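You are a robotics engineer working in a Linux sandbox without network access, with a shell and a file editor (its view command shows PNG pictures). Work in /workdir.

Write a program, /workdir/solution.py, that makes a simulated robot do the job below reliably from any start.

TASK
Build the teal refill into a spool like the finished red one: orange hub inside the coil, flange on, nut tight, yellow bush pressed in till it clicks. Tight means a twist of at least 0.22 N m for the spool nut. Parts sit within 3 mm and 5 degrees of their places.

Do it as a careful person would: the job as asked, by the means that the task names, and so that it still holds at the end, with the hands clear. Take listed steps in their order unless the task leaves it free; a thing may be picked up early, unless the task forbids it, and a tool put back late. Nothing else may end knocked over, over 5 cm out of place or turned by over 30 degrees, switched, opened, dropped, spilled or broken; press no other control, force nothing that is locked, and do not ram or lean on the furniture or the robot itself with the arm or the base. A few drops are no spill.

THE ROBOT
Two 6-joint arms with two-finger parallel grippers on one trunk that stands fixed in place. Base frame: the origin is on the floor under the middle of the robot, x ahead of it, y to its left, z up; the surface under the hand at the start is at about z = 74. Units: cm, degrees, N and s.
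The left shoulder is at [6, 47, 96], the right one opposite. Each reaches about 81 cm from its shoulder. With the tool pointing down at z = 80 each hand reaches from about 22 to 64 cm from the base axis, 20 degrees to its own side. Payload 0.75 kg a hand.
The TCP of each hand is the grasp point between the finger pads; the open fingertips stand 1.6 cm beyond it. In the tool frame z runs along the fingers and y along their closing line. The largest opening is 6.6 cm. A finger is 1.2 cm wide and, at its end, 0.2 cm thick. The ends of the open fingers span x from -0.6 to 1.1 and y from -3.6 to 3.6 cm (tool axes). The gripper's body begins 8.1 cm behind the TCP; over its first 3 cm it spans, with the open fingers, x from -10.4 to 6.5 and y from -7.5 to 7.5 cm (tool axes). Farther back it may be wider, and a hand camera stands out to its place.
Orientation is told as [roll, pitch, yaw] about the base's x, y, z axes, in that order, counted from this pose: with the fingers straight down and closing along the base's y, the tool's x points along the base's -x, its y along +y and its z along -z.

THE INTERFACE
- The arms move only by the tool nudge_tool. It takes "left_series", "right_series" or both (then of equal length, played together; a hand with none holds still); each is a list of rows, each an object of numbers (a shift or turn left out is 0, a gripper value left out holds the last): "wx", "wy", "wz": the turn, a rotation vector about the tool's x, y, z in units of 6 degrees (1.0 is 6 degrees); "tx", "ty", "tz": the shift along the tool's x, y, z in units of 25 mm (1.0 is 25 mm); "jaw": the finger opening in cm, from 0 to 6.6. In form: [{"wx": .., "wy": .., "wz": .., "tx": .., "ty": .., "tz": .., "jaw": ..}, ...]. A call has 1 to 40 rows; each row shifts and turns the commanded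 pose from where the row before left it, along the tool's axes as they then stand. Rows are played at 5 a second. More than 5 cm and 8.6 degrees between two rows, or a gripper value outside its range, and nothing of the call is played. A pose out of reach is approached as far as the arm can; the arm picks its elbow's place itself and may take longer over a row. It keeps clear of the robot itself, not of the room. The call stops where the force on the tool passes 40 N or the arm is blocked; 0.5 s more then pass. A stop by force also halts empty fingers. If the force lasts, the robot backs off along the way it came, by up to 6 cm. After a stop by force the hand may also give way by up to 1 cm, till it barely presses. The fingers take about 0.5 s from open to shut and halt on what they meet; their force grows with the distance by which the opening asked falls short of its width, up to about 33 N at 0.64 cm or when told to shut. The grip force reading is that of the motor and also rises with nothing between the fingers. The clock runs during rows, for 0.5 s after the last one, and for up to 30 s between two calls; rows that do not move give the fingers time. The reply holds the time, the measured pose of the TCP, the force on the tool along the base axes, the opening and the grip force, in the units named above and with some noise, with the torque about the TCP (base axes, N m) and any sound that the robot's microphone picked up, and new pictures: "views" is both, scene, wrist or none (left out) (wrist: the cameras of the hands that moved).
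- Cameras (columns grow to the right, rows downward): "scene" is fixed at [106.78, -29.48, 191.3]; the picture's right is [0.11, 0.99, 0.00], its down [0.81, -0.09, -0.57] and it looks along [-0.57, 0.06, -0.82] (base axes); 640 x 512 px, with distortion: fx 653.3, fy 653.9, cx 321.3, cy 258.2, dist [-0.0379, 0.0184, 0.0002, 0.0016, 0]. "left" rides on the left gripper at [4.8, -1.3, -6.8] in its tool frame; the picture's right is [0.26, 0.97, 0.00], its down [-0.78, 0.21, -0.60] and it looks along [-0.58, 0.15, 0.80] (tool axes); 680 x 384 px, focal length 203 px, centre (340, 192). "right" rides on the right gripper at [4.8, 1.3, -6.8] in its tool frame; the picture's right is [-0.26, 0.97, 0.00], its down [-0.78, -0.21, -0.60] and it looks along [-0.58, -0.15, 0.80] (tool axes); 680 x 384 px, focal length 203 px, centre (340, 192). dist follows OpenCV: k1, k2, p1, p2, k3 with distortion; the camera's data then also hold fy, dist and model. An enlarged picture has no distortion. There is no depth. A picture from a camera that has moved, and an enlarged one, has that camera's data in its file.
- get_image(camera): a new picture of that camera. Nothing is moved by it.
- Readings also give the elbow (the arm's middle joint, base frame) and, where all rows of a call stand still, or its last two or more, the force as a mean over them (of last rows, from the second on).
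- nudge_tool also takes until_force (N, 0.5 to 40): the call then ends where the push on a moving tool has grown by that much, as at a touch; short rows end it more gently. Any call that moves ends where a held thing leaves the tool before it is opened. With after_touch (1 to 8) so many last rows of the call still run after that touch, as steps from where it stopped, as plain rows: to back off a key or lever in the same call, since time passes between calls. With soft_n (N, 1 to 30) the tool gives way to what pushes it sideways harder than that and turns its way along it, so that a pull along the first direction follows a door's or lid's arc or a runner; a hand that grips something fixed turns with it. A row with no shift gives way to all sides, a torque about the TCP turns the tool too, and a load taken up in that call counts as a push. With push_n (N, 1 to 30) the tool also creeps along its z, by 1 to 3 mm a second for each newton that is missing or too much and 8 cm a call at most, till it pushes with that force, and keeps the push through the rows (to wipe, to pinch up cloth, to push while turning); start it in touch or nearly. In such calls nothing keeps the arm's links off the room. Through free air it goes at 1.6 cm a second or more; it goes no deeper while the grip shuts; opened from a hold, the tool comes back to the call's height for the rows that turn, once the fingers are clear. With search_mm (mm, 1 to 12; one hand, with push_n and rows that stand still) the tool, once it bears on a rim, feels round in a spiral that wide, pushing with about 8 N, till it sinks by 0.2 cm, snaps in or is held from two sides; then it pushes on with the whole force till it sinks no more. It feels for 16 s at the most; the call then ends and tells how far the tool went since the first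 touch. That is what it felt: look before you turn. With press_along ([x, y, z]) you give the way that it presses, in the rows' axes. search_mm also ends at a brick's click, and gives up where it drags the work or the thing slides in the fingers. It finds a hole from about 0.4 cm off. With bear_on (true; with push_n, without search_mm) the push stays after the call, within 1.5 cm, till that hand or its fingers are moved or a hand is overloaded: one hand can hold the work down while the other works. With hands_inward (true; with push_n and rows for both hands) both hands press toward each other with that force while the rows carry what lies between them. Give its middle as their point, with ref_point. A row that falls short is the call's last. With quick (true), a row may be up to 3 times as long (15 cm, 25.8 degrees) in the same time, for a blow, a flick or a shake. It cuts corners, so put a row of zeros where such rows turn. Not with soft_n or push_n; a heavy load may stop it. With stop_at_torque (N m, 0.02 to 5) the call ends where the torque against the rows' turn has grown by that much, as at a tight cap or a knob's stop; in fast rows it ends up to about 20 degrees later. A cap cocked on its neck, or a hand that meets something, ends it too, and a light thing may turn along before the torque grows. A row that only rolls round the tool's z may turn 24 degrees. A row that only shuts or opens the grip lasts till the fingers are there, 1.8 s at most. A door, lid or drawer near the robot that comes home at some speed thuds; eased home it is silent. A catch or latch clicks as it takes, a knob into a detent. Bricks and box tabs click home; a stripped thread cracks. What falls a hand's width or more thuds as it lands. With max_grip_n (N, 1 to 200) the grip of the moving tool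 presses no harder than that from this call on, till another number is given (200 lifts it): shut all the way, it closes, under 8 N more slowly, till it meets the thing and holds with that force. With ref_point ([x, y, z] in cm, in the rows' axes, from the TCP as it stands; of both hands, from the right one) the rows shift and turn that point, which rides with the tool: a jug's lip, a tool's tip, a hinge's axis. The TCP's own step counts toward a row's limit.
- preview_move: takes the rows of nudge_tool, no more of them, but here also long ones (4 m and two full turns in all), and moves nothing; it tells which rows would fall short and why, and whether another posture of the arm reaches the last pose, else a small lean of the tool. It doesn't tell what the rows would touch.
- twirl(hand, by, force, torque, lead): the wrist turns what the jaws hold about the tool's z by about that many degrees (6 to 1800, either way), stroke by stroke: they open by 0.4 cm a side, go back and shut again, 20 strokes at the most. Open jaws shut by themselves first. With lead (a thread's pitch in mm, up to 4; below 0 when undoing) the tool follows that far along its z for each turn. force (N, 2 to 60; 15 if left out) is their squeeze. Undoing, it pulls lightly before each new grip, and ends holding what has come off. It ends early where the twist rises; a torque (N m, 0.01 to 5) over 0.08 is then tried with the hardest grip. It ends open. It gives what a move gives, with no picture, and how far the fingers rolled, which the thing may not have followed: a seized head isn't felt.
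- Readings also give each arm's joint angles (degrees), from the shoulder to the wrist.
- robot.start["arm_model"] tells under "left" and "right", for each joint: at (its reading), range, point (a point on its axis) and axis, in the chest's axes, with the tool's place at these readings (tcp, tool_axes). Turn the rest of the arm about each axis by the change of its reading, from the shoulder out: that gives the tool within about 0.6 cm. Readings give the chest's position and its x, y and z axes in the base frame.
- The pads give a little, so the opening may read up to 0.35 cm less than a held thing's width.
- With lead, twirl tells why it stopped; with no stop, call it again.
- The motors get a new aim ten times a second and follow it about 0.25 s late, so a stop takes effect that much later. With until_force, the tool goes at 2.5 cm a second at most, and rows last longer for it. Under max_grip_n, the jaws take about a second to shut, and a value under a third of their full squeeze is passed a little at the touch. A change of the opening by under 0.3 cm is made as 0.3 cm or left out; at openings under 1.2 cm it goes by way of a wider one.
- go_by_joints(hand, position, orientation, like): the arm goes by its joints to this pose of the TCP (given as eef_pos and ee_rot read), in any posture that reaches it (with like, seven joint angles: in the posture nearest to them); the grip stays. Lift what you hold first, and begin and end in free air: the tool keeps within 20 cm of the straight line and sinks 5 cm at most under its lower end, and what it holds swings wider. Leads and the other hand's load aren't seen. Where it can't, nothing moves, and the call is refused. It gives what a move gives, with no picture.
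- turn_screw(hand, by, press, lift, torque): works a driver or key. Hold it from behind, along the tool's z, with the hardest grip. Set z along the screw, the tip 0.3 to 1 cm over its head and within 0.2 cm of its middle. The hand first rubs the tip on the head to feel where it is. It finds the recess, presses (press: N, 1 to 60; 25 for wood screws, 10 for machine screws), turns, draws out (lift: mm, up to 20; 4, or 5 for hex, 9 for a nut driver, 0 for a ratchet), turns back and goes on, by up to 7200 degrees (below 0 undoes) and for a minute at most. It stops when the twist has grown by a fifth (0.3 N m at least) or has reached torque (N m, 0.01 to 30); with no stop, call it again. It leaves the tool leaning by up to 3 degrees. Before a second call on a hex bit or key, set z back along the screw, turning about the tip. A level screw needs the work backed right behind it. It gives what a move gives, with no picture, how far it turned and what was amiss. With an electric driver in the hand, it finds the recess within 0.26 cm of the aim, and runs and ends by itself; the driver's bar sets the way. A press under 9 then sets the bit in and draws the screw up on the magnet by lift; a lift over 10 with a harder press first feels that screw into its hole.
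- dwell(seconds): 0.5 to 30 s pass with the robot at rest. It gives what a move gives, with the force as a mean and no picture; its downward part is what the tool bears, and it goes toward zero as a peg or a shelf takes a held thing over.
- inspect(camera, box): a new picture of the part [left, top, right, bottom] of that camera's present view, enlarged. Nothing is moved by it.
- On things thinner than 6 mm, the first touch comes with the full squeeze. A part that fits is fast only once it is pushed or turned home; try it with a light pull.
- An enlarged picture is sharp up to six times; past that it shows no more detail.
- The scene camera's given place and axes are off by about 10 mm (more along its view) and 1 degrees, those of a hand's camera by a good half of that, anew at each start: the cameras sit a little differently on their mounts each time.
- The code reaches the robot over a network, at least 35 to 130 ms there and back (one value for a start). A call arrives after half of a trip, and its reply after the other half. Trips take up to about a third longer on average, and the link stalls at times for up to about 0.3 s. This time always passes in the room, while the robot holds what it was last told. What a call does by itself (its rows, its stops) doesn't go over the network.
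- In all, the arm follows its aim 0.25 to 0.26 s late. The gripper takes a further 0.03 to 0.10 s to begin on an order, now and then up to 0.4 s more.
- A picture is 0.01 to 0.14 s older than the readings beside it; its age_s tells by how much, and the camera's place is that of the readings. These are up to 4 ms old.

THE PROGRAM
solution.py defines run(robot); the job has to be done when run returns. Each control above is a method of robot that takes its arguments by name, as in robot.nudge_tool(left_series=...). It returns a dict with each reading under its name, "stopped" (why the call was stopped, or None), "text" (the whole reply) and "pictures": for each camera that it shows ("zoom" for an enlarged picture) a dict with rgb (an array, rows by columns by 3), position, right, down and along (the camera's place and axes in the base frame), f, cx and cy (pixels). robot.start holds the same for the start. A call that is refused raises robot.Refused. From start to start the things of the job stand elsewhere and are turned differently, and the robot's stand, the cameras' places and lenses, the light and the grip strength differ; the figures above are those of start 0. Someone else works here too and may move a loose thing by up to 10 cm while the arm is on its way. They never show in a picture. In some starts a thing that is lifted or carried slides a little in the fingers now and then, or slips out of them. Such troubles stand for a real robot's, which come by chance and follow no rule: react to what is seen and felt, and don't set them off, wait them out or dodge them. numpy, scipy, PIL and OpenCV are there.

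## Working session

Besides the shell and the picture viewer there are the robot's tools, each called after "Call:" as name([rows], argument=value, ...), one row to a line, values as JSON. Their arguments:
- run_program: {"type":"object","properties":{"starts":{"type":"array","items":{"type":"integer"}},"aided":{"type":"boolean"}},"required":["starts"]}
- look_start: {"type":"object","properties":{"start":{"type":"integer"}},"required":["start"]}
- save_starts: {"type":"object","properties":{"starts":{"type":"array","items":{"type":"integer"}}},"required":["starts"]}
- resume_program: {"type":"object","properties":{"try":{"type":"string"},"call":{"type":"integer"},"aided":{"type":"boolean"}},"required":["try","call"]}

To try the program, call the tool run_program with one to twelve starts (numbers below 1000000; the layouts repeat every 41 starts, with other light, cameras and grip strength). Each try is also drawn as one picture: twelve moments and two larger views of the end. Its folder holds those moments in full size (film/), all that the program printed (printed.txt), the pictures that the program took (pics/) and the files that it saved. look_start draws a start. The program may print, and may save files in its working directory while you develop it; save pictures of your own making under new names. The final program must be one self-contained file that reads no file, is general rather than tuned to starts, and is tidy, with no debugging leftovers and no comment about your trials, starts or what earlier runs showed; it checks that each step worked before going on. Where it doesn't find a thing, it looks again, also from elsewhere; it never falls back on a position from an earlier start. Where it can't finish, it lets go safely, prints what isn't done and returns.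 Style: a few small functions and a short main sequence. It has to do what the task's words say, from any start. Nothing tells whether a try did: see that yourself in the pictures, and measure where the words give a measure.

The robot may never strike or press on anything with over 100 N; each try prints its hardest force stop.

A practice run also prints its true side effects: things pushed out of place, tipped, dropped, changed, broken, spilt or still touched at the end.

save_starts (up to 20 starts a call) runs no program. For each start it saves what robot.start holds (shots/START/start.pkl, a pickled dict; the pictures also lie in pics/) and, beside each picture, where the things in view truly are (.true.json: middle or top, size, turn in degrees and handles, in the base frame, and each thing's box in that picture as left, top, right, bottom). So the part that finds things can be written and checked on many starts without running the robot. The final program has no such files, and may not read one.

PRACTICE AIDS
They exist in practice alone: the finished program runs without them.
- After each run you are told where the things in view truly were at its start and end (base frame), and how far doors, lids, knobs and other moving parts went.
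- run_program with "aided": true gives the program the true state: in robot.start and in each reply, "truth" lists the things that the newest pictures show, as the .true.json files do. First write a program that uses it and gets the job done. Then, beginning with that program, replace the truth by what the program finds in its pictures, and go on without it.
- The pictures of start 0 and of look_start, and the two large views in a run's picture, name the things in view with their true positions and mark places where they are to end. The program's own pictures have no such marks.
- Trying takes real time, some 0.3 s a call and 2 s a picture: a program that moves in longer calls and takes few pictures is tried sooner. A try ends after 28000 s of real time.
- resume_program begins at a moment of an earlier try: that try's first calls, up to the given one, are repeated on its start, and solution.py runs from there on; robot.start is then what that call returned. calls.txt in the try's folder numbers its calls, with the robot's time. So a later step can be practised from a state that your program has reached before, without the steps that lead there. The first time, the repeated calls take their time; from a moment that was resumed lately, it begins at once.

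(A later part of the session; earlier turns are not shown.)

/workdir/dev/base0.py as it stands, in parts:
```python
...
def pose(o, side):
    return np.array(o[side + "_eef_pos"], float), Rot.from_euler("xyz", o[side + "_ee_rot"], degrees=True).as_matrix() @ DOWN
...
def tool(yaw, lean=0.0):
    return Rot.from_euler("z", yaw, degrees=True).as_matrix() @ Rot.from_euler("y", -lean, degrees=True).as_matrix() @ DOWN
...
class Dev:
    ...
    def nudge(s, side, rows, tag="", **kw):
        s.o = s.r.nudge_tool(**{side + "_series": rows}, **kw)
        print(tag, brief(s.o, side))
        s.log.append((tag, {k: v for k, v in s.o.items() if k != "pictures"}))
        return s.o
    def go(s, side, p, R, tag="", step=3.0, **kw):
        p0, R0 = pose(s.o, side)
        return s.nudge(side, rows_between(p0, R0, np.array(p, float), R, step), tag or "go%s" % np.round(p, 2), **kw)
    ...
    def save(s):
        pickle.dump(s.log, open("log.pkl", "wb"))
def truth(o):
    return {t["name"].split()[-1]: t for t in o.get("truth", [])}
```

```bash
cd /workdir && d=$(ls -d runs/* | tail -1); ls $d $d/pics; cut -c1-200 $d/printed.txt | sed 's/gap 6.6 gf [-0-9.]*//'
```

```text
runs/003_start12:
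calls.txt
film
film.png
log.pkl
pics
printed.txt
solution.py

runs/003_start12/pics:
000_left.json
000_left.png
000_right.json
000_right.png
000_scene.json
000_scene.png
001_right.json
001_right.png
043_right.json
043_right.png
go[ 46.4 -32.2  92. ] t1.8 p[46.16, -32.25, 92.0] r[0.1, 0.4, 19.9] F[-10.7, -3.2, -2.1] T[-0.08, 0.15, -0.03] gap 6.59 gf 0.1 q[20.1, 18.0, 0.0, 93.0, 0.1, 69.5, 0.1] stop=None
clock: 1.8
left_eef_pos: [34.9, 4.88, 100.47]
left_ee_rot: [0.7, 0.5, -0.2]
left_ft_force: [5.7, -8.8, 4.5]
left_ft_torque: [0.29, 0.11, 0.01]
left_finger_gap: 6.59
left_finger_force: 0.1
left_joint angles: [55.5, 33.5, 0.0, 51.3, 0.0, 96.0, 55.3]
left_elbow: [18.18, 29.29, 117.71]
right_eef_pos: [46.16, -32.25, 92.0]
right_ee_rot: [0.1, 0.4, 19.9]
right_ft_force: [-10.7, -3.2, -2.1]
right_ft_torque: [-0.08, 0.15, -0.03]
right_finger_gap: 6.59
right_finger_force: 0.1
right_joint angles: [20.1, 18.0, 0.0, 93.0, 0.1, 69.5, 0.1]
right_elbow: [20.01, -41.9, 122.7]
right joints allow a turn about the tool's z of: [170.0, -170.0]
chest position: [-0.02, 0.01, 96.0]
chest axes: [[1.0, 0.0, 0.0], [0.0, 1.0, 0.0], [0.0, 0.0, 1.0]]
dict_keys(['stopped', 'text', 'clock', 'left_eef_pos', 'left_ee_rot', 'left_ft_force', 'left_ft_torque', 'left_finger_gap', 'left_finger_force', 'left_joint angles', 'left_elbow', 'right_eef_pos', 'ri
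zero t2.5 p[46.25, -32.21, 91.97] r[0.1, 0.4, 20.0] F[-10.8, -3.8, -1.9] T[0.01, 0.04, -0.03] gap 6.59 gf 0.1 q[20.1, 18.1, 0.0, 92.8, 0.1, 69.5, 0.0] stop=None
zero t3.3 p[46.26, -32.21, 91.97] r[0.1, 0.3, 20.0] F[-10.4, -3.7, -1.0] T[0.01, 0.03, -0.03] gap 6.59 gf 0.2 q[20.1, 18.1, 0.0, 92.8, 0.1, 69.5, 0.0] stop=None
zero5 t4.9 p[46.29, -32.2, 91.99] r[0.1, 0.3, 20.0] F[-9.6, -4.1, -0.1] T[0.02, 0.01, 0.0] gap 6.59 gf 0.0 q[20.1, 18.1, 0.0, 92.7, 0.1, 69.5, 0.0] stop=None
go[ 46.4 -32.2  92. ] t5.7 p[46.41, -32.13, 92.02] r[0.2, -0.1, 20.6] F[-5.1, -1.7, 1.5] T[-0.23, 0.25, 0.03] gap 6.59 gf 0.0 q[20.1, 18.1, 0.0, 92.7, 0.2, 69.2, -0.6] stop=None
go[ 46.4 -32.2  92. ] t6.4 p[46.42, -32.13, 92.02] r[0.2, -0.1, 20.5] F[-5.1, -2.6, 0.7] T[-0.06, 0.19, 0.01] gap 6.59 gf 0.0 q[20.1, 18.1, 0.0, 92.7, 0.2, 69.1, -0.5] stop=None
go[ 46.4 -32.2  92. ] t7.2 p[46.55, -32.22, 92.01] r[-0.1, -0.4, 19.6] F[1.7, 0.3, 1.1] T[0.05, 0.11, -0.06] gap 6.59 gf 0.0 q[20.1, 18.1, 0.0, 92.7, -0.1, 68.8, 0.5] stop=None
rel[0.15 0.   0.  ] t8.0 p[46.5, -32.26, 92.01] r[-0.2, -0.2, 19.6] F[-9.9, -2.9, -0.5] T[0.19, -0.29, 0.0] gap 6.59 gf 0.2 q[20.1, 18.2, 0.0, 92.7, -0.2, 69.0, 0.5] stop=None
rel[0.15 0.   0.  ] t8.7 p[46.56, -32.24, 91.99] r[-0.2, -0.1, 19.6] F[-12.1, -4.0, -2.4] T[0.21, -0.3, -0.01] gap 6.59 gf 0.0 q[20.1, 18.3, 0.0, 92.4, -0.2, 69.2, 0.5] stop=None
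rel[0.15 0.   0.  ] t9.5 p[46.81, -32.15, 92.04] r[-0.2, -0.1, 19.6] F[-11.6, -3.7, -2.3] T[0.17, -0.25, 0.0] gap 6.59 gf 0.1 q[20.1, 18.8, 0.0, 91.7, -0.2, 69.5, 0.5] stop=None
rel[0.15 0.   0.  ] t10.3 p[46.89, -32.13, 91.98] r[-0.2, -0.1, 19.6] F[-12.2, -3.7, -1.7] T[0.22, -0.28, -0.06] gap 6.59 gf 0.0 q[20.1, 19.0, 0.0, 91.4, -0.2, 69.6, 0.5] stop=None
rel[0.15 0.   0.  ] t11.0 p[46.96, -32.07, 92.01] r[-0.2, 0.0, 19.6] F[-12.5, -2.7, -1.6] T[0.18, -0.3, 0.0] gap 6.59 gf 0.1 q[20.1, 19.1, 0.0, 91.1, -0.2, 69.8, 0.5] stop=None
rel[-0.15  0.    0.  ] t11.8 p[46.96, -32.07, 92.01] r[-0.2, 0.0, 19.6] F[-2.0, -0.1, 0.8] T[0.05, 0.09, 0.01] gap 6.59 gf 0.0 q[20.1, 19.1, 0.0, 91.1, -0.2, 69.8, 0.5] stop=None
rel[-0.15  0.    0.  ] t12.6 p[46.96, -32.08, 92.0] r[-0.2, 0.0, 19.6] F[5.6, 2.1, 2.8] T[0.01, 0.28, -0.06] gap 6.59 gf 0.0 q[20.1, 19.1, 0.0, 91.1, -0.2, 69.7, 0.5] stop=None
rel[-0.15  0.    0.  ] t13.3 p[46.92, -32.13, 91.98] r[-0.2, 0.1, 19.6] F[8.5, 2.9, 1.8] T[0.02, 0.18, -0.05] gap 6.59 gf 0.0 q[20.1, 19.1, 0.0, 91.3, -0.2, 69.7, 0.5] stop=None
rel[-0.15  0.    0.  ] t14.1 p[46.7, -32.19, 91.69] r[-0.2, 0.4, 19.6] F[9.3, 2.9, 1.2] T[-0.02, 0.33, -0.02] gap 6.59 gf 0.0 q[20.1, 19.1, 0.0, 91.8, -0.2, 69.5, 0.5] stop=None
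rel[-0.15  0.    0.  ] t14.9 p[46.6, -32.23, 91.59] r[-0.2, 0.6, 19.6] F[11.8, 4.7, -0.3] T[-0.04, 0.33, -0.04] gap 6.59 gf 0.0 q[20.1, 19.1, 0.0, 92.1, -0.2, 69.5, 0.5] stop=None
rel[0.   0.15 0.  ] t15.7 p[46.56, -32.21, 91.56] r[-0.2, 0.7, 19.5] F[10.3, 3.0, -0.3] T[-0.03, 0.33, -0.02] gap 6.59 gf 0.2 q[20.1, 19.1, 0.0, 92.2, -0.2, 69.5, 0.6] stop=None
rel[0.   0.15 0.  ] t16.4 p[46.47, -32.04, 91.55] r[-0.2, 0.7, 19.6] F[8.8, 1.2, -0.8] T[-0.07, 0.23, -0.01] gap 6.59 gf 0.1 q[20.4, 19.1, 0.0, 92.2, -0.2, 69.5, 0.9] stop=None
rel[0.   0.15 0.  ] t17.2 p[46.41, -31.91, 91.58] r[-0.2, 0.6, 19.6] F[0.3, -0.4, -3.0] T[0.05, 0.09, -0.05] gap 6.59 gf 0.1 q[20.6, 19.1, 0.0, 92.2, -0.2, 69.5, 1.0] stop=None
rel[0.   0.15 0.  ] t17.9 p[46.38, -31.78, 91.59] r[-0.2, 0.6, 19.6] F[-0.6, -1.4, -2.3] T[0.09, 0.01, -0.03] gap 6.59 gf 0.1 q[20.7, 19.1, 0.0, 92.2, -0.2, 69.5, 1.2] stop=None
rel[0.   0.15 0.  ] t18.7 p[46.38, -31.74, 91.61] r[-0.2, 0.6, 19.6] F[-4.1, -2.8, -2.8] T[0.08, -0.11, 0.0] gap 6.59 gf 0.0 q[20.8, 19.1, 0.0, 92.1, -0.2, 69.5, 1.2] stop=None
rel[ 0.   -0.15  0.  ] t19.5 p[46.39, -31.69, 91.61] r[-0.2, 0.6, 19.6] F[-2.7, -1.1, -3.2] T[0.11, -0.07, -0.01] gap 6.59 gf 0.1 q[20.8, 19.0, 0.0, 92.1, -0.2, 69.5, 1.3] stop=None
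rel[ 0.   -0.15  0.  ] t20.3 p[46.4, -31.69, 91.62] r[-0.2, 0.6, 19.6] F[-0.4, 0.0, -2.5] T[0.07, -0.07, -0.06] gap 6.59 gf 0.0 q[20.8, 19.0, 0.0, 92.1, -0.2, 69.5, 1.3] stop=None
rel[ 0.   -0.15  0.  ] t21.0 p[46.45, -31.85, 91.63] r[-0.2, 0.5, 19.6] F[2.1, 0.4, -2.1] T[0.08, -0.03, -0.04] gap 6.59 gf 0.1 q[20.7, 19.0, 0.0, 92.1, -0.2, 69.5, 1.1] stop=None
rel[ 0.   -0.15  0.  ] t21.8 p[46.52, -32.02, 91.66] r[-0.2, 0.5, 19.5] F[8.4, 4.3, 1.1] T[-0.07, 0.34, -0.04] gap 6.59 gf 0.1 q[20.4, 19.0, 0.0, 92.1, -0.2, 69.5, 0.9] stop=None
rel[ 0.   -0.15  0.  ] t22.6 p[46.54, -32.11, 91.63] r[-0.2, 0.5, 19.5] F[9.4, 4.5, 0.3] T[-0.05, 0.32, -0.03] gap 6.59 gf 0.1 q[20.3, 19.0, 0.0, 92.1, -0.2, 69.4, 0.8] stop=None
rel[0.   0.   0.15] t23.3 p[46.55, -32.14, 91.62] r[-0.2, 0.5, 19.5] F[9.7, 3.3, -1.8] T[0.1, -0.09, -0.04] gap 6.59 gf 0.0 q[20.2, 19.0, 0.0, 92.1, -0.2, 69.4, 0.8] stop=None
rel[0.   0.   0.15] t24.1 p[46.5, -32.16, 91.63] r[-0.2, 0.6, 19.5] F[4.1, 1.9, -2.3] T[0.15, -0.26, -0.01] gap 6.59 gf 0.0 q[20.2, 19.0, 0.0, 92.1, -0.2, 69.6, 0.7] stop=None
rel[0.   0.   0.15] t24.9 p[46.4, -32.2, 91.67] r[-0.2, 0.9, 19.5] F[5.5, 2.1, -5.0] T[0.15, -0.31, -0.02] gap 6.59 gf 0.0 q[20.2, 19.0, 0.0, 92.1, -0.2, 69.9, 0.7] stop=None
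rel[0.   0.   0.15] t25.6 p[46.37, -32.22, 91.68] r[-0.2, 1.1, 19.5] F[1.7, 1.1, -7.1] T[0.19, -0.3, -0.06] gap 6.59 gf 0.1 q[20.2, 19.0, 0.0, 92.1, -0.2, 70.1, 0.7] stop=None
rel[0.   0.   0.15] t26.4 p[46.35, -32.22, 91.84] r[-0.2, 1.0, 19.5] F[6.1, 2.4, -6.1] T[0.14, -0.32, -0.06] gap 6.59 gf 0.1 q[20.2, 18.7, 0.0, 92.1, -0.2, 70.2, 0.7] stop=None
rel[ 0.    0.   -0.15] t27.2 p[46.36, -32.22, 91.86] r[-0.2, 1.0, 19.5] F[3.3, 1.6, -4.7] T[0.05, -0.06, 0.0] gap 6.59 gf 0.0 q[20.2, 18.7, 0.0, 92.1, -0.2, 70.2, 0.7] stop=None
rel[ 0.    0.   -0.15] t27.9 p[46.38, -32.21, 91.88] r[-0.2, 0.9, 19.5] F[7.8, 1.8, -2.1] T[-0.1, 0.3, -0.04] gap 6.59 gf 0.0 q[20.2, 18.7, 0.0, 92.1, -0.2, 70.2, 0.7] stop=None
rel[ 0.    0.   -0.15] t28.7 p[46.42, -32.19, 91.9] r[-0.2, 0.7, 19.5] F[10.2, 2.4, 0.1] T[-0.09, 0.32, -0.03] gap 6.59 gf 0.0 q[20.2, 18.7, 0.0, 92.1, -0.3, 70.0, 0.7] stop=None
rel[ 0.    0.   -0.15] t29.5 p[46.48, -32.18, 91.85] r[-0.2, 0.4, 19.5] F[9.9, 2.6, 1.7] T[-0.08, 0.34, -0.04] gap 6.59 gf 0.1 q[20.2, 18.7, 0.0, 92.2, -0.3, 69.6, 0.7] stop=None
rel[ 0.    0.   -0.15] t30.2 p[46.52, -32.17, 91.82] r[-0.2, 0.3, 19.5] F[8.2, 3.7, 1.8] T[-0.06, 0.33, -0.04] gap 6.59 gf 0.0 q[20.2, 18.7, 0.0, 92.3, -0.3, 69.4, 0.7] stop=None
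go[ 46.4 -32.2  88. ] t31.2 p[46.55, -32.14, 88.76] r[-0.2, -0.8, 19.9] F[1.9, 1.2, 4.7] T[-0.14, 0.29, 0.0] gap 6.59 gf 0.0 q[20.2, 20.4, 0.0, 95.9, -0.3, 62.9, 0.4] stop=None
right hand would fall short: row 1 (row 1: the arm is stretched; short by 3.7 cm and 0.0 degrees; no clear posture reaches the last pose from here; it does with the tool turned by [10.0, -28.0, 0.0] d
```

```bash
cd /workdir && python3 -c "
import cv2,numpy as np,json
d='runs/003_start12/pics/'
out=[]
for n in ['001','043']:
    im=cv2.imread(d+n+'_right.png'); c=json.load(open(d+n+'_right.json'))
    for r,z in [(7,74.4),(1.0,81.6)]:
        a=np.linspace(0,6.283,60); P=np.c_[46.4+r*np.cos(a),-32.2+r*np.sin(a),a*0+z]-c['position']
        u=c['cx']+c['f']*(P@c['right'])/(P@c['along']); v=c['cy']+c['f']*(P@c['down'])/(P@c['along'])
        for x,y in zip(u,v): cv2.circle(im,(int(x),int(y)),1,(0,0,255),-1)
    out.append(im)
cv2.imwrite('dev/z.png',np.hstack(out))
"
```

```text
(no output)
```

View /workdir/dev/z.png

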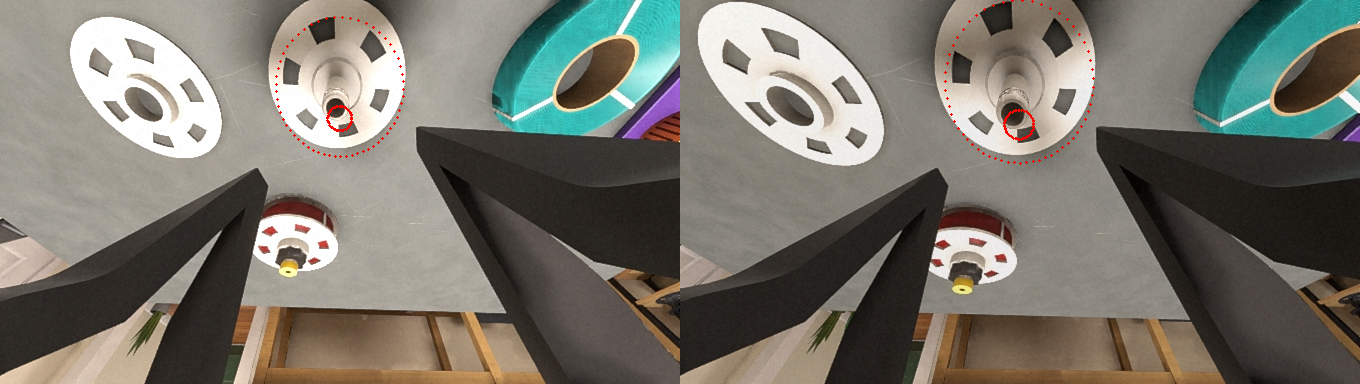

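```bash
cd /workdir && cat > dev/geo.py <<'EOF'
"""measure ring radii/heights from zoomed pictures"""
import numpy as np, cv2, json, sys
from scipy.spatial.transform import Rotation as Rot
from scipy.optimize import least_squares
def load(base):
    c=json.load(open(base+'.json')); c={k:(np.array(v) if isinstance(v,list) else v) for k,v in c.items()}
    c['rgb']=cv2.imread(base+'.png')[:,:,::-1].copy(); return c
def proj(c,P):
    Q=P-c['position']; z=Q@c['along']
    return np.stack([c['cx']+c['f']*(Q@c['right'])/z, c['cy']+c['f']*(Q@c['down'])/z],-1)
def visible(P,C,tubes,eps=0.03):
    ok=np.ones(len(P),bool); D=C-P
    for ri,ro,z0,z1 in tubes:
        t0=(z0+eps-P[:,2])/D[:,2]; t1=(z1-eps-P[:,2])/D[:,2]
        a=np.clip(np.minimum(t0,t1),0,1); b=np.clip(np.maximum(t0,t1),0,1)
        tc=np.clip(-(P[:,:2]*D[:,:2]).sum(1)/(D[:,:2]**2).sum(1),a,b)
        rad=lambda t:np.linalg.norm(P[:,:2]+t[:,None]*D[:,:2],axis=1)
        ok&=~((b>a)&(rad(tc)<ro-eps)&(np.maximum(rad(a),rad(b))>ri+eps))
    return ok
def edges(img,uv,n,w):
    s=np.arange(-w-1,w+1.01,0.5); t=np.stack([-n[:,1],n[:,0]],1)
    prof=0
    for k in (-1,0,1):
        X=(uv[:,None]+k*t[:,None]+s[None,:,None]*n[:,None]).astype(np.float32)
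        prof=prof+cv2.remap(img,X[...,0],X[...,1],cv2.INTER_LINEAR)/3
    g=np.linalg.norm(prof[:,2:]-prof[:,:-2],axis=2); s=s[1:-1]
    sc=g*np.exp(-0.5*(s/(w*0.8))**2); i=np.clip(sc.argmax(1),1,len(s)-2); r=np.arange(len(uv))
    a,b,c=g[r,i-1],g[r,i],g[r,i+1]
    return s[i]+np.clip(0.25*(a-c)/(a-2*b+c-1e-6),-.5,.5), b
def measure(c,p0,rings,tubes,fix,name,shift=(0,0),ws=(14,9,6,4,3,2,2,2)):
    img=cv2.GaussianBlur(c['rgb'].astype(np.float32),(0,0),0.8)
    rings=np.array(rings,float); ang=np.linspace(0,2*np.pi,120,endpoint=False)
    p0=np.array(p0,float); z=(p0-c['position'])@c['along']; p0=p0+(shift[0]*c['right']+shift[1]*c['down'])*z/c['f']
    free=np.ones(rings.shape,bool)
    for f in fix: free[f]=False
    x=np.r_[p0,0,0,rings[free]]
    def pts(x,da=0):
        rg=rings.copy(); rg[free]=x[5:]; R=Rot.from_rotvec([x[3],x[4],0]).as_matrix()
        L=np.concatenate([np.c_[r*np.cos(ang+da),r*np.sin(ang+da),ang*0+z] for r,z in rg])
        return L,L@R.T+x[:3],R,rg
    L0=pts(x)[0]
    for it,w in enumerate(ws):
        L,P,R,rg=pts(x); vis=visible(L0,(c['position']-x[:3])@R,tubes)
        uv=proj(c,P); t=proj(c,pts(x,0.01)[1])-uv; t/=np.linalg.norm(t,axis=1)[:,None]; n=np.stack([t[:,1],-t[:,0]],1)
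        vis&=(uv>4).all(1)&(uv<np.array(img.shape[1::-1])-4).all(1)
        d,g=edges(img,uv,n,w); vis&=g>3
        tg=uv+d[:,None]*n; wp=30 if it<3 else 0.3
        r=least_squares(lambda x:np.r_[((proj(c,pts(x)[1])-tg)*n).sum(1)[vis],wp*10*(x[5:]-rings[free]),x[3:5]*60],x,loss='soft_l1' if it<3 else 'cauchy',f_scale=max(0.4,w/5)); x=r.x
    L,P,R,rg=pts(x); res=((proj(c,P)-tg)*n).sum(1)
    print(name,'pose',x[:3].round(2),np.degrees(x[3:5]).round(2))
    for k,(a,b) in enumerate(rg):
        m=vis[k*120:k*120+120]; print('   r %.3f z %.3f n %d mad %.2f'%(a,b,m.sum(),np.median(np.abs(res[k*120:k*120+120][m])) if m.any() else -1))
    o=c['rgb'].copy()
    for u,v in proj(c,P)[vis]: cv2.circle(o,(int(u*16),int(v*16)),12,(0,255,0),-1,cv2.LINE_AA,4)
    return o
if __name__=='__main__':
    D='runs/002_start12/pics/00%d_zoom'
    out=[]
    def cen(c,p,uv):
        return np.array(uv)-proj(c,np.array(p,float))
    c=load(D%1); out.append(measure(c,[46.4,-32.2,74],[(7,.4),(7,0),(2.62,.4),(2.62,.7),(2.45,.9),(.85,7.6),(.65,7.6),(1.05,7.3)],[(0,7,0,.4),(0,2.62,.4,.7),(0,2.45,.7,.9),(0,1.05,.9,7.3),(.65,.85,7.3,7.6)],[(0,0),(1,0),(1,1)],'half',cen(c,[46.4,-32.2,74.4],(344,346))))
    c=load(D%2); out.append(measure(c,[43.6,-9.9,74],[(6.2,3.6),(6.2,0),(2.7,3.6),(2.7,0),(2.9,3.6)],[(2.7,6.2,0,3.6)],[(0,0),(0,1)],'coil',cen(c,[43.6,-9.9,77.6],(333,256))))
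    c=load(D%3); out.append(measure(c,[48.8,7.2,74.4],[(2.6,3.1),(2.6,0),(1.65,3.1),(1.65,4.6),(1.13,4.6)],[(1.13,2.6,0,3.1),(1.13,1.65,3.1,4.6)],[(0,0),(3,1)],'hub',cen(c,[48.8,7.2,79],(339,250))))
    c=load(D%4); out.append(measure(c,[49.1,-52.2,74],[(7,.4),(7,0),(2.55,.4),(2.55,1.7),(1.75,1.7),(1.75,0)],[(1.75,7,0,.4),(1.75,2.55,.4,1.7)],[(0,0),(1,0),(1,1)],'flange',cen(c,[49.1,-52.2,75.7],(345,265))))
    c=load(D%5); out.append(measure(c,[41.5,7.0,74.4],[(1.15,1.4),(1.15,0)],[(1.15,2.0,0,1.4)],[(0,1),(1,1)],'nut',cen(c,[41.5,7,75.8],(345,312))))
    c=load(D%6); out.append(measure(c,[36.1,6.8,74.5],[(1.25,2),(1.25,1),(.38,2)],[(.38,1.25,1,2)],[(0,0),(0,1)],'bush',cen(c,[36.1,6.8,76.5],(367,319))))
    cv2.imwrite('dev/z.png',np.vstack([np.hstack(out[:3]),np.hstack(out[3:])])[:,:,::-1])
EOF
python3 dev/geo.py; python3 -c "
import pickle
for s in range(8):
    d=pickle.load(open(f'shots/{s}/start.pkl','rb'))
    import numpy as np
    from scipy.spatial.transform import Rotation as Rot
    for side in ['left','right']:
        p=d['pictures'][side]; R=np.array(d['arm_model'][side]['tool_axes'])
        print(s,side,p['f'],p['cx'],p['cy'],'dist' in p,(R@(p['position']-np.array(d[side+'_eef_pos']))).round(2),(R@p['along']).round(3),(R@p['right']).round(3))
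"
```

```text
half pose [ 46.62 -30.93  73.54] [ 0.34 -0.33]
   r 7.000 z 0.397 n 114 mad 0.07
   r 7.000 z 0.000 n 60 mad 0.10
   r 2.652 z 0.414 n 64 mad 0.07
   r 2.678 z 0.442 n 92 mad 0.27
   r 2.675 z 0.440 n 94 mad 0.30
   r 0.737 z 7.613 n 120 mad 0.03
   r 0.737 z 7.613 n 120 mad 0.03
   r 1.105 z 7.212 n 90 mad 0.08
coil pose [44.2  -8.53 73.55] [ 0.35 -0.41]
   r 6.200 z 3.600 n 120 mad 0.16
   r 6.155 z 0.020 n 60 mad 0.51
   r 2.712 z 3.696 n 120 mad 0.05
   r 2.715 z 0.091 n 33 mad 0.07
   r 2.712 z 3.696 n 120 mad 0.05
hub pose [50.12  8.74 74.8 ] [ 0.36 -0.3 ]
   r 2.600 z 2.999 n 100 mad 0.11
   r 2.594 z -0.032 n 49 mad 0.14
   r 1.684 z 2.999 n 66 mad 0.14
   r 1.685 z 4.600 n 120 mad 0.08
   r 1.142 z 4.599 n 120 mad 0.06
flange pose [ 48.94 -50.94  73.43] [ 0.37 -0.35]
   r 7.000 z 0.403 n 120 mad 0.04
   r 7.000 z 0.000 n 61 mad 0.14
   r 2.494 z 0.399 n 65 mad 0.05
   r 2.500 z 1.735 n 113 mad 0.07
   r 1.746 z 1.736 n 120 mad 0.03
   r 3.535 z -1.538 n 23 mad 1.20
nut pose [43.03  8.78 74.96] [ 0.3  -0.27]
   r 1.118 z 1.400 n 120 mad 0.06
   r 1.130 z 0.000 n 41 mad 0.06
bush pose [37.1   8.34 74.24] [ 0.33 -0.28]
   r 1.250 z 2.000 n 120 mad 0.09
   r 1.250 z 0.991 n 67 mad 0.12
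   r 0.393 z 2.000 n 120 mad 0.03
0 left 203.3 340.0 192.0 False [ 4.81 -1.29 -6.59] [-0.577  0.153  0.802] [0.257 0.966 0.   ]
0 right 203.3 340.0 192.0 False [ 4.73  1.26 -6.77] [-0.578 -0.152  0.802] [-0.255  0.967 -0.   ]
1 left 203.3 340.0 192.0 False [ 4.69 -1.29 -6.65] [-0.577  0.154  0.802] [ 0.256  0.967 -0.002]
1 right 203.3 340.0 192.0 False [ 4.75  1.28 -6.76] [-0.577 -0.151  0.803] [-0.256  0.967 -0.002]
2 left 203.3 340.0 192.0 False [ 4.88 -1.23 -6.56] [-0.578  0.154  0.801] [ 0.256  0.967 -0.001]
2 right 203.3 340.0 192.0 False [ 4.78  1.23 -6.76] [-0.578 -0.152  0.802] [-0.256  0.967 -0.002]
3 left 203.3 340.0 192.0 False [ 4.79 -1.21 -6.61] [-0.577  0.153  0.803] [0.257 0.966 0.   ]
3 right 203.3 340.0 192.0 False [ 4.76  1.25 -6.8 ] [-0.577 -0.152  0.802] [-0.255  0.967  0.   ]
4 left 203.3 340.0 192.0 False [ 4.97 -1.32 -6.55] [-0.576  0.154  0.803] [ 0.256  0.967 -0.001]
4 right 203.3 340.0 192.0 False [ 4.78  1.21 -6.79] [-0.576 -0.152  0.803] [-0.256  0.967 -0.001]
5 left 203.3 340.0 192.0 False [ 4.7  -1.24 -6.61] [-0.576  0.153  0.803] [ 0.257  0.967 -0.   ]
5 right 203.3 340.0 192.0 False [ 4.74  1.29 -6.78] [-0.577 -0.152  0.803] [-0.255  0.967  0.   ]
6 left 203.3 340.0 192.0 False [ 4.77 -1.31 -6.64] [-0.576  0.152  0.803] [0.256 0.967 0.   ]
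6 right 203.3 340.0 192.0 False [ 4.61  1.23 -6.59] [-0.576 -0.153  0.803] [-0.256  0.967  0.001]
7 left 203.3 340.0 192.0 False [ 4.74 -1.2  -6.6 ] [-0.577  0.154  0.802] [ 0.257  0.966 -0.   ]
7 right 203.3 340.0 192.0 False [ 4.8   1.26 -6.75] [-0.578 -0.152  0.802] [-0.255  0.967 -0.001]
```

View /workdir/dev/z.png

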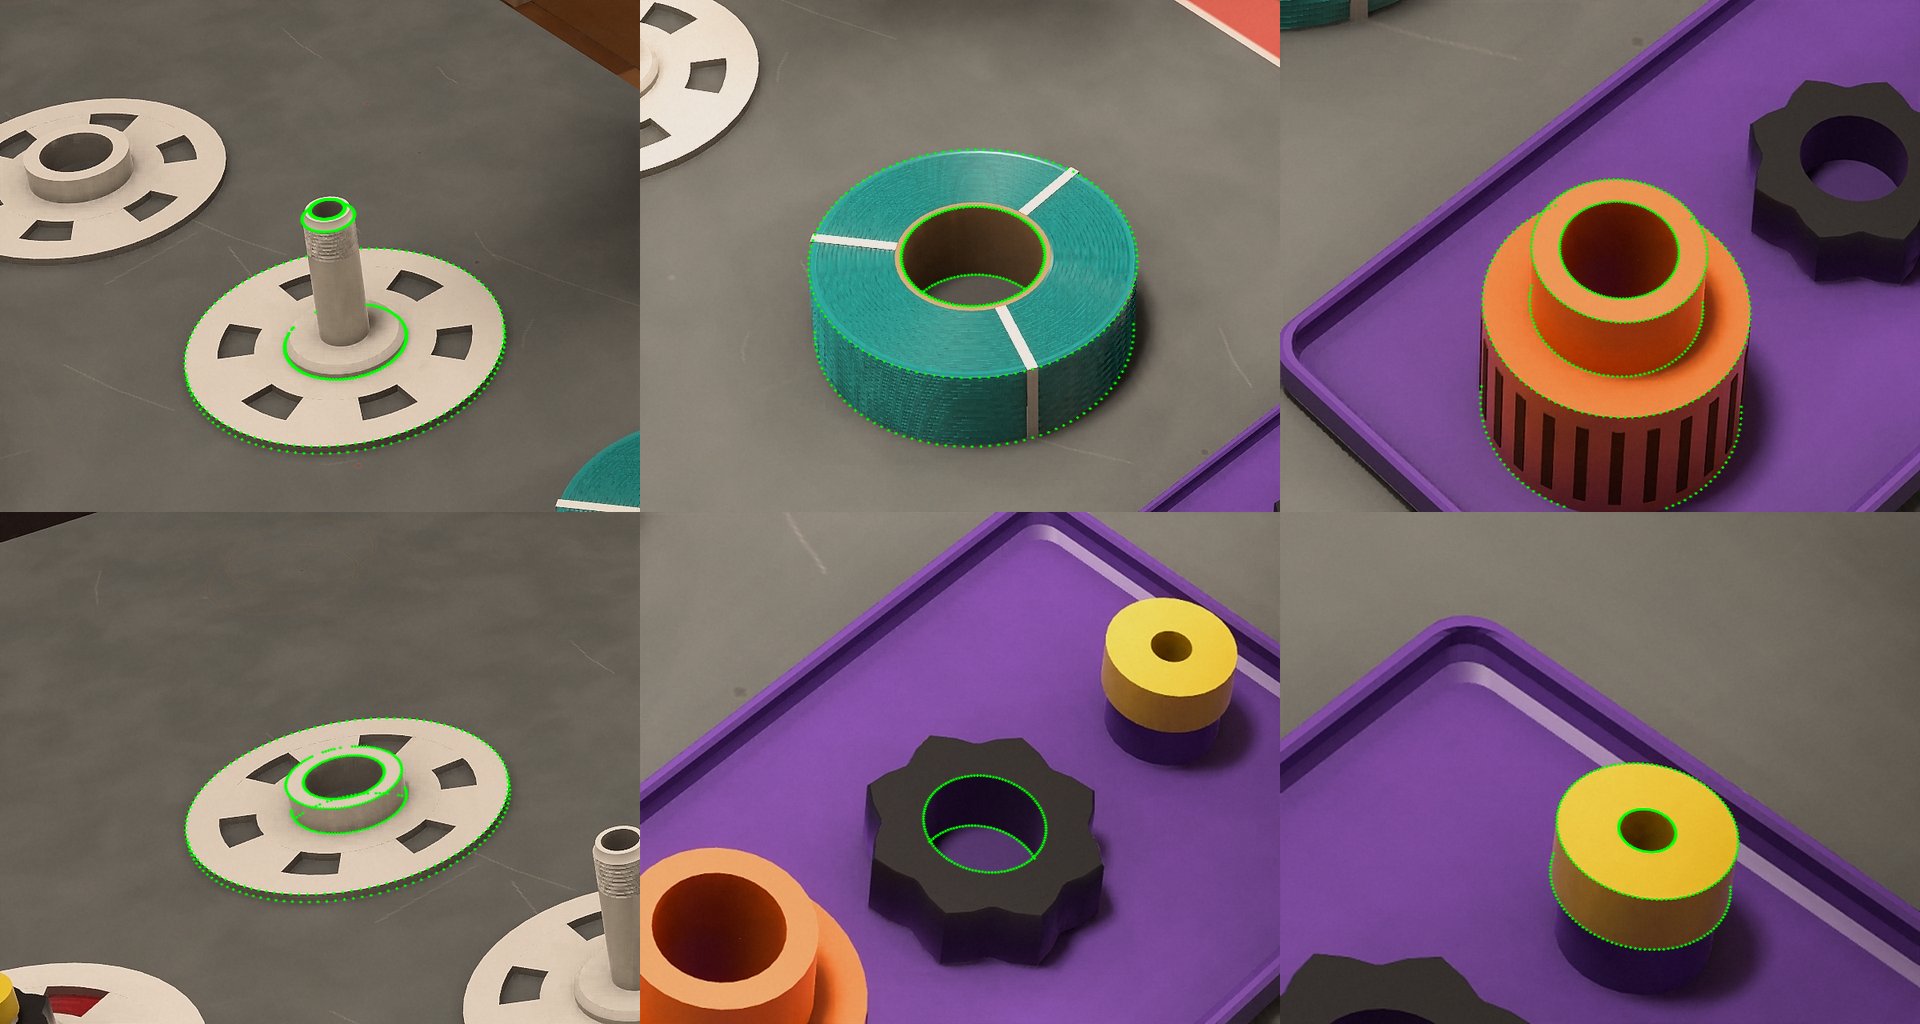

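```bash
cd /workdir && cat >> dev/base0.py <<'EOF'
def zoom_at(robot, cam, pic, P, rad, minbox=None):
    c = np.array(P, float) - pic["position"]; z = c @ pic["along"]
    u, v = pic["cx"] + pic["f"]*(c@pic["right"])/z, pic["cy"] + pic["f"]*(c@pic["down"])/z
    H, W = pic["rgb"].shape[:2]
    r = min(max(rad*pic["f"]/z, H/12), H/2); w = r*W/H
    u = np.clip(u, w, W-w); v = np.clip(v, r, H-r)
    return robot.inspect(camera=cam, box=[int(u-w), int(v-r), int(u+w), int(v+r)])["pictures"]["zoom"]
def campic(o, side):
    p, R = pose(o, side); s = 1 if side == "right" else -1
    return dict(position=p+R@[4.8, 1.3*s, -6.8], right=R@[-.2555*s, .967, 0], down=R@[-.775, -.205*s, -.597], along=R@[-.577, -.1525*s, .802], f=203.3, cx=340, cy=192, rgb=np.zeros((384, 680, 3)))
EOF
cat dev/base0.py > solution.py; cat >> solution.py <<'EOF'
def run(robot):
    d = Dev(robot); T = truth(robot.start)
    sc = robot.start["pictures"]["scene"]
    v = np.array([45,-25,92.]) - sc["position"]; v /= np.linalg.norm(v)
    y = np.cross([0,0,1], v); y /= np.linalg.norm(y); z = np.cross(v, y)
    if z[2] > 0: y, z = -y, -z
    R = np.c_[v, y, z]
    if np.linalg.det(R) < 0: R[:,1] *= -1
    d.go("right", [45,-25,92], R)
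    d.nudge("right", [{"jaw": 3.5}, {}, {}])
    p, Rm = pose(d.o, "right")
    zoom_at(robot, "scene", sc, p - 3*Rm[:,2], 7.5)
    d.go("right", [45,-25,92], R @ Rot.from_euler("z", 90, degrees=True).as_matrix())
    p, Rm = pose(d.o, "right")
    zoom_at(robot, "scene", sc, p - 3*Rm[:,2], 7.5)
    d.go("right", [35,-65,84], tool(-30, 0))
    for g in (6.6, 4.5, 2.5, 0):
        d.nudge("right", [{"jaw": g}, {}, {}, {}], views="wrist")
        robot.inspect(camera="right", box=[220, 100, 460, 235])
    d.save()
EOF
```

```text
(no output)
```

Call:
run_program(starts=[12], aided=true)

```text
start 12: the program ran to its end; ended at 18 s after 14 calls; force stops 0; side effects: none; picture: runs/004_start12/film.png
truly, at the start (base frame, cm): empty spool half middle [46.4, -32.2, 77.8], turned -72.0 degrees; teal refill coil middle [43.6, -9.9, 75.8], turned -50.0 degrees; orange hub middle [48.8, 7.2, 76.7], turned -88.0 degrees; top flange middle [49.1, -52.2, 74.9], turned 75.0 degrees; spool nut middle [41.5, 7.0, 75.1], turned -88.0 degrees; yellow bush middle [36.1, 6.8, 75.5], turned -88.0 degrees; purple parts tray middle [43.3, 7.0, 74.7], turned -88.0 degrees; finished red spool middle [68.9, -37.9, 78.3], turned -109.0 degrees
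truly, at the end (base frame, cm): empty spool half middle [46.4, -32.2, 77.8], turned -72.0 degrees; teal refill coil middle [43.6, -9.9, 75.8], turned -50.0 degrees; orange hub middle [48.8, 7.2, 76.7], turned -88.0 degrees; top flange middle [49.1, -52.2, 74.9], turned 75.0 degrees; spool nut middle [41.5, 7.0, 75.1], turned -88.0 degrees; yellow bush middle [36.1, 6.8, 75.5], turned -88.0 degrees; purple parts tray middle [43.3, 7.0, 74.7], turned -88.0 degrees; finished red spool middle [68.9, -37.9, 78.3], turned -109.0 degrees
go[ 45 -25  92] t2.7 p[45.15, -24.85, 92.52] r[-0.6, -31.2, 58.8] F[0.3, 0.9, 3.2] T[-0.13, 0.18, 0.12] gap 6.59 gf 0.1 q[21.7, 8.5, 0.0, 111.9, 30.1, 37.4, -57.5] stop=None
 t4.0 p[45.13, -24.82, 92.47] r[-0.4, -31.3, 58.8] F[1.1, -0.4, 3.9] T[-0.06, 0.18, 0.13] gap 3.5 gf 0.0 q[21.7, 8.6, 0.0, 111.9, 30.3, 37.4, -57.7] stop=None
go[ 45 -25  92] t7.3 p[44.94, -25.03, 91.85] r[30.5, -0.1, -31.3] F[-3.5, -1.1, 1.8] T[0.13, -0.1, -0.09] gap 3.5 gf 0.1 q[21.6, 9.0, 0.0, 112.4, 30.3, 37.3, 32.0] stop=None
go[ 35 -65  84] t10.8 p[34.42, -64.68, 83.68] r[0.8, 1.2, -30.6] F[-6.3, 4.5, 1.6] T[0.25, 0.24, -0.07] gap 3.5 gf 0.0 q[-32.4, 11.9, 0.0, 121.2, 1.0, 48.2, -2.5] stop=None
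 t13.2 p[34.4, -64.83, 83.68] r[0.4, 1.0, -30.5] F[-0.4, 0.0, -0.4] T[0.05, -0.08, -0.02] gap 6.59 gf 0.1 q[-32.3, 11.9, 0.0, 121.2, 0.5, 48.0, -2.2] stop=None
 t14.9 p[34.42, -64.81, 83.68] r[0.5, 1.0, -30.4] F[0.4, 0.9, -0.8] T[0.07, -0.03, -0.06] gap 4.5 gf 0.2 q[-32.3, 11.8, 0.0, 121.2, 0.6, 48.0, -2.4] stop=None
 t16.5 p[34.41, -64.84, 83.69] r[0.4, 1.0, -30.4] F[-1.0, -0.1, -0.2] T[0.06, -0.04, -0.05] gap 2.5 gf 0.0 q[-32.3, 11.8, 0.0, 121.2, 0.4, 48.0, -2.2] stop=None
 t18.2 p[34.5, -64.81, 83.7] r[0.5, 0.9, -30.4] F[4.1, -2.1, 1.3] T[0.11, 0.32, 0.04] gap 0.0 gf 25.9 q[-32.3, 11.8, 0.0, 121.2, 0.7, 47.9, -2.4] stop=None
```

```bash
cd /workdir && d=$(ls -d runs/* | tail -1); ls $d/pics | grep png | tr '\n' ' '; cut -c1-200 $d/printed.txt; cat > dev/mont.py <<'EOF'
import sys,cv2,numpy as np,os
# mont.py cols scale files...
cols=int(sys.argv[1]); sc=float(sys.argv[2]); ims=[]
for f in sys.argv[3:]:
    im=cv2.imread(f); im=cv2.resize(im,None,fx=sc,fy=sc,interpolation=cv2.INTER_AREA)
    cv2.putText(im,os.path.basename(f)[:-4],(3,14),0,0.45,(0,0,255),1,cv2.LINE_AA); ims.append(im)
W=max(i.shape[1] for i in ims); rows=[]
for k in range(0,len(ims),cols):
    r=ims[k:k+cols]; H=max(i.shape[0] for i in r); o=np.zeros((H,W*cols,3),np.uint8)
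    for j,i in enumerate(r): o[:i.shape[0],j*W:j*W+i.shape[1]]=i
    rows.append(o)
cv2.imwrite('/workdir/dev/z.png',np.vstack(rows))
EOF
python3 dev/mont.py 2 1 $(ls $d/pics/*zoom.png)
```

```text
000_left.png 000_right.png 000_scene.png 003_zoom.png 006_zoom.png 008_right.png 010_zoom.png 011_right.png 012_zoom.png 013_right.png 014_zoom.png 015_right.png 016_zoom.png go[ 45 -25  92] t2.7 p[45.15, -24.85, 92.52] r[-0.6, -31.2, 58.8] F[0.3, 0.9, 3.2] T[-0.13, 0.18, 0.12] gap 6.59 gf 0.1 q[21.7, 8.5, 0.0, 111.9, 30.1, 37.4, -57.5] stop=None
 t4.0 p[45.13, -24.82, 92.47] r[-0.4, -31.3, 58.8] F[1.1, -0.4, 3.9] T[-0.06, 0.18, 0.13] gap 3.5 gf 0.0 q[21.7, 8.6, 0.0, 111.9, 30.3, 37.4, -57.7] stop=None
go[ 45 -25  92] t7.3 p[44.94, -25.03, 91.85] r[30.5, -0.1, -31.3] F[-3.5, -1.1, 1.8] T[0.13, -0.1, -0.09] gap 3.5 gf 0.1 q[21.6, 9.0, 0.0, 112.4, 30.3, 37.3, 32.0] stop=None
go[ 35 -65  84] t10.8 p[34.42, -64.68, 83.68] r[0.8, 1.2, -30.6] F[-6.3, 4.5, 1.6] T[0.25, 0.24, -0.07] gap 3.5 gf 0.0 q[-32.4, 11.9, 0.0, 121.2, 1.0, 48.2, -2.5] stop=None
 t13.2 p[34.4, -64.83, 83.68] r[0.4, 1.0, -30.5] F[-0.4, 0.0, -0.4] T[0.05, -0.08, -0.02] gap 6.59 gf 0.1 q[-32.3, 11.9, 0.0, 121.2, 0.5, 48.0, -2.2] stop=None
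 t14.9 p[34.42, -64.81, 83.68] r[0.5, 1.0, -30.4] F[0.4, 0.9, -0.8] T[0.07, -0.03, -0.06] gap 4.5 gf 0.2 q[-32.3, 11.8, 0.0, 121.2, 0.6, 48.0, -2.4] stop=None
 t16.5 p[34.41, -64.84, 83.69] r[0.4, 1.0, -30.4] F[-1.0, -0.1, -0.2] T[0.06, -0.04, -0.05] gap 2.5 gf 0.0 q[-32.3, 11.8, 0.0, 121.2, 0.4, 48.0, -2.2] stop=None
 t18.2 p[34.5, -64.81, 83.7] r[0.5, 0.9, -30.4] F[4.1, -2.1, 1.3] T[0.11, 0.32, 0.04] gap 0.0 gf 25.9 q[-32.3, 11.8, 0.0, 121.2, 0.7, 47.9, -2.4] stop=None
```

View /workdir/dev/z.png

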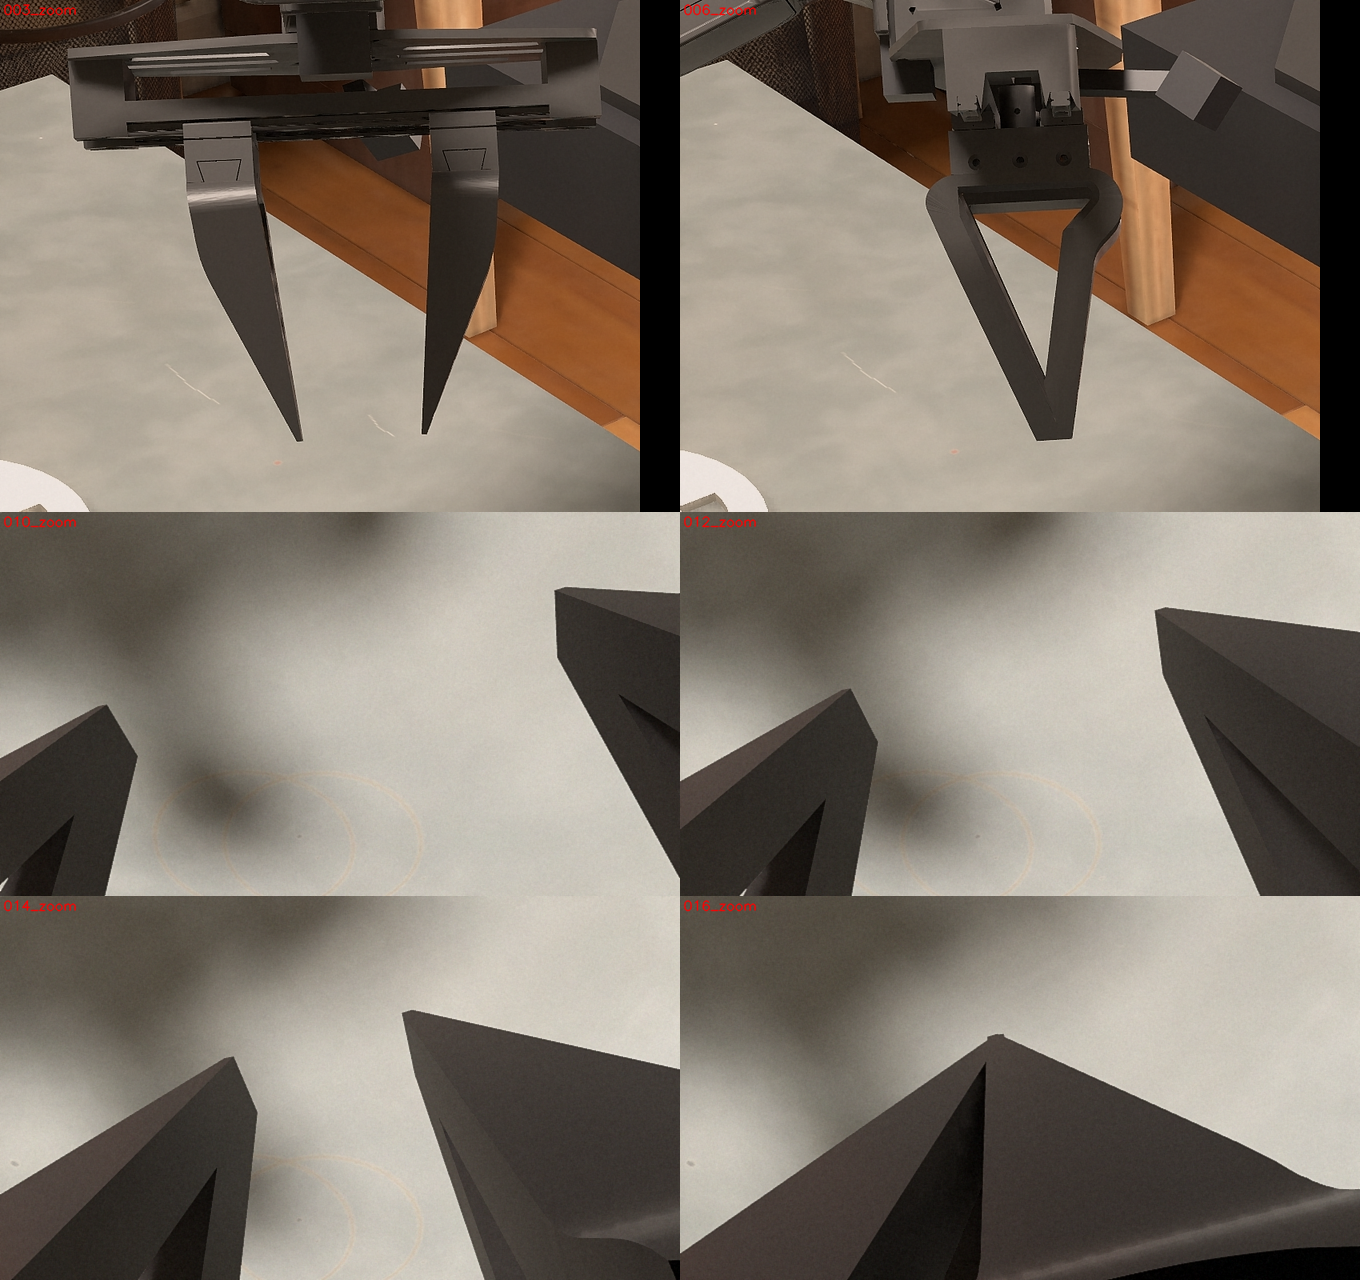

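```bash
cd /workdir
cat dev/base0.py > solution.py; cat >> solution.py <<'EOF'
def run(robot):
    d = Dev(robot); T = truth(robot.start)
    h = np.array(T["half"]["centre"]); c = np.array(T["coil"]["centre"]); f = np.array(T["flange"]["centre"]); n = np.array(T["nut"]["centre"])
    def az(p, s=-47): return np.degrees(np.arctan2(p[1] - s, p[0] - 6))
    def at(side, p, z, dyaw=0, lean=0, back=3.0):
        a = az(p, -47 if side == "right" else 47); u = np.array([np.cos(np.radians(a)), np.sin(np.radians(a)), 0])
        R = tool(a, lean) @ Rot.from_euler("z", dyaw, degrees=True).as_matrix()
        q = np.array([p[0], p[1], z]) - back*u
        d.go(side, q, R)
        d.nudge(side, [{}, {}], "look", views="wrist")
    for z in (98, 92, 86): at("right", h, z)
    for z in (92, 98): at("right", h, z)
    for dy in (-90, -45, 45, 90): at("right", h, 92, dy, back=0)
    for ln in (15, 30): at("right", h, 90, 0, ln, back=6)
    at("right", f, 92); at("right", f, 84); at("right", c, 92); at("right", c, 84); at("right", c, 86, 0, 25, back=6)
    at("right", h, 92)
    at("left", n, 94); at("left", n, 86); at("left", n, 86, 0, 20, back=5); at("left", n, 88, 60); at("left", n, 88, -60); at("left", c, 88, 0, 30, back=8)
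    d.save()
EOF
```

```text
(no output)
```

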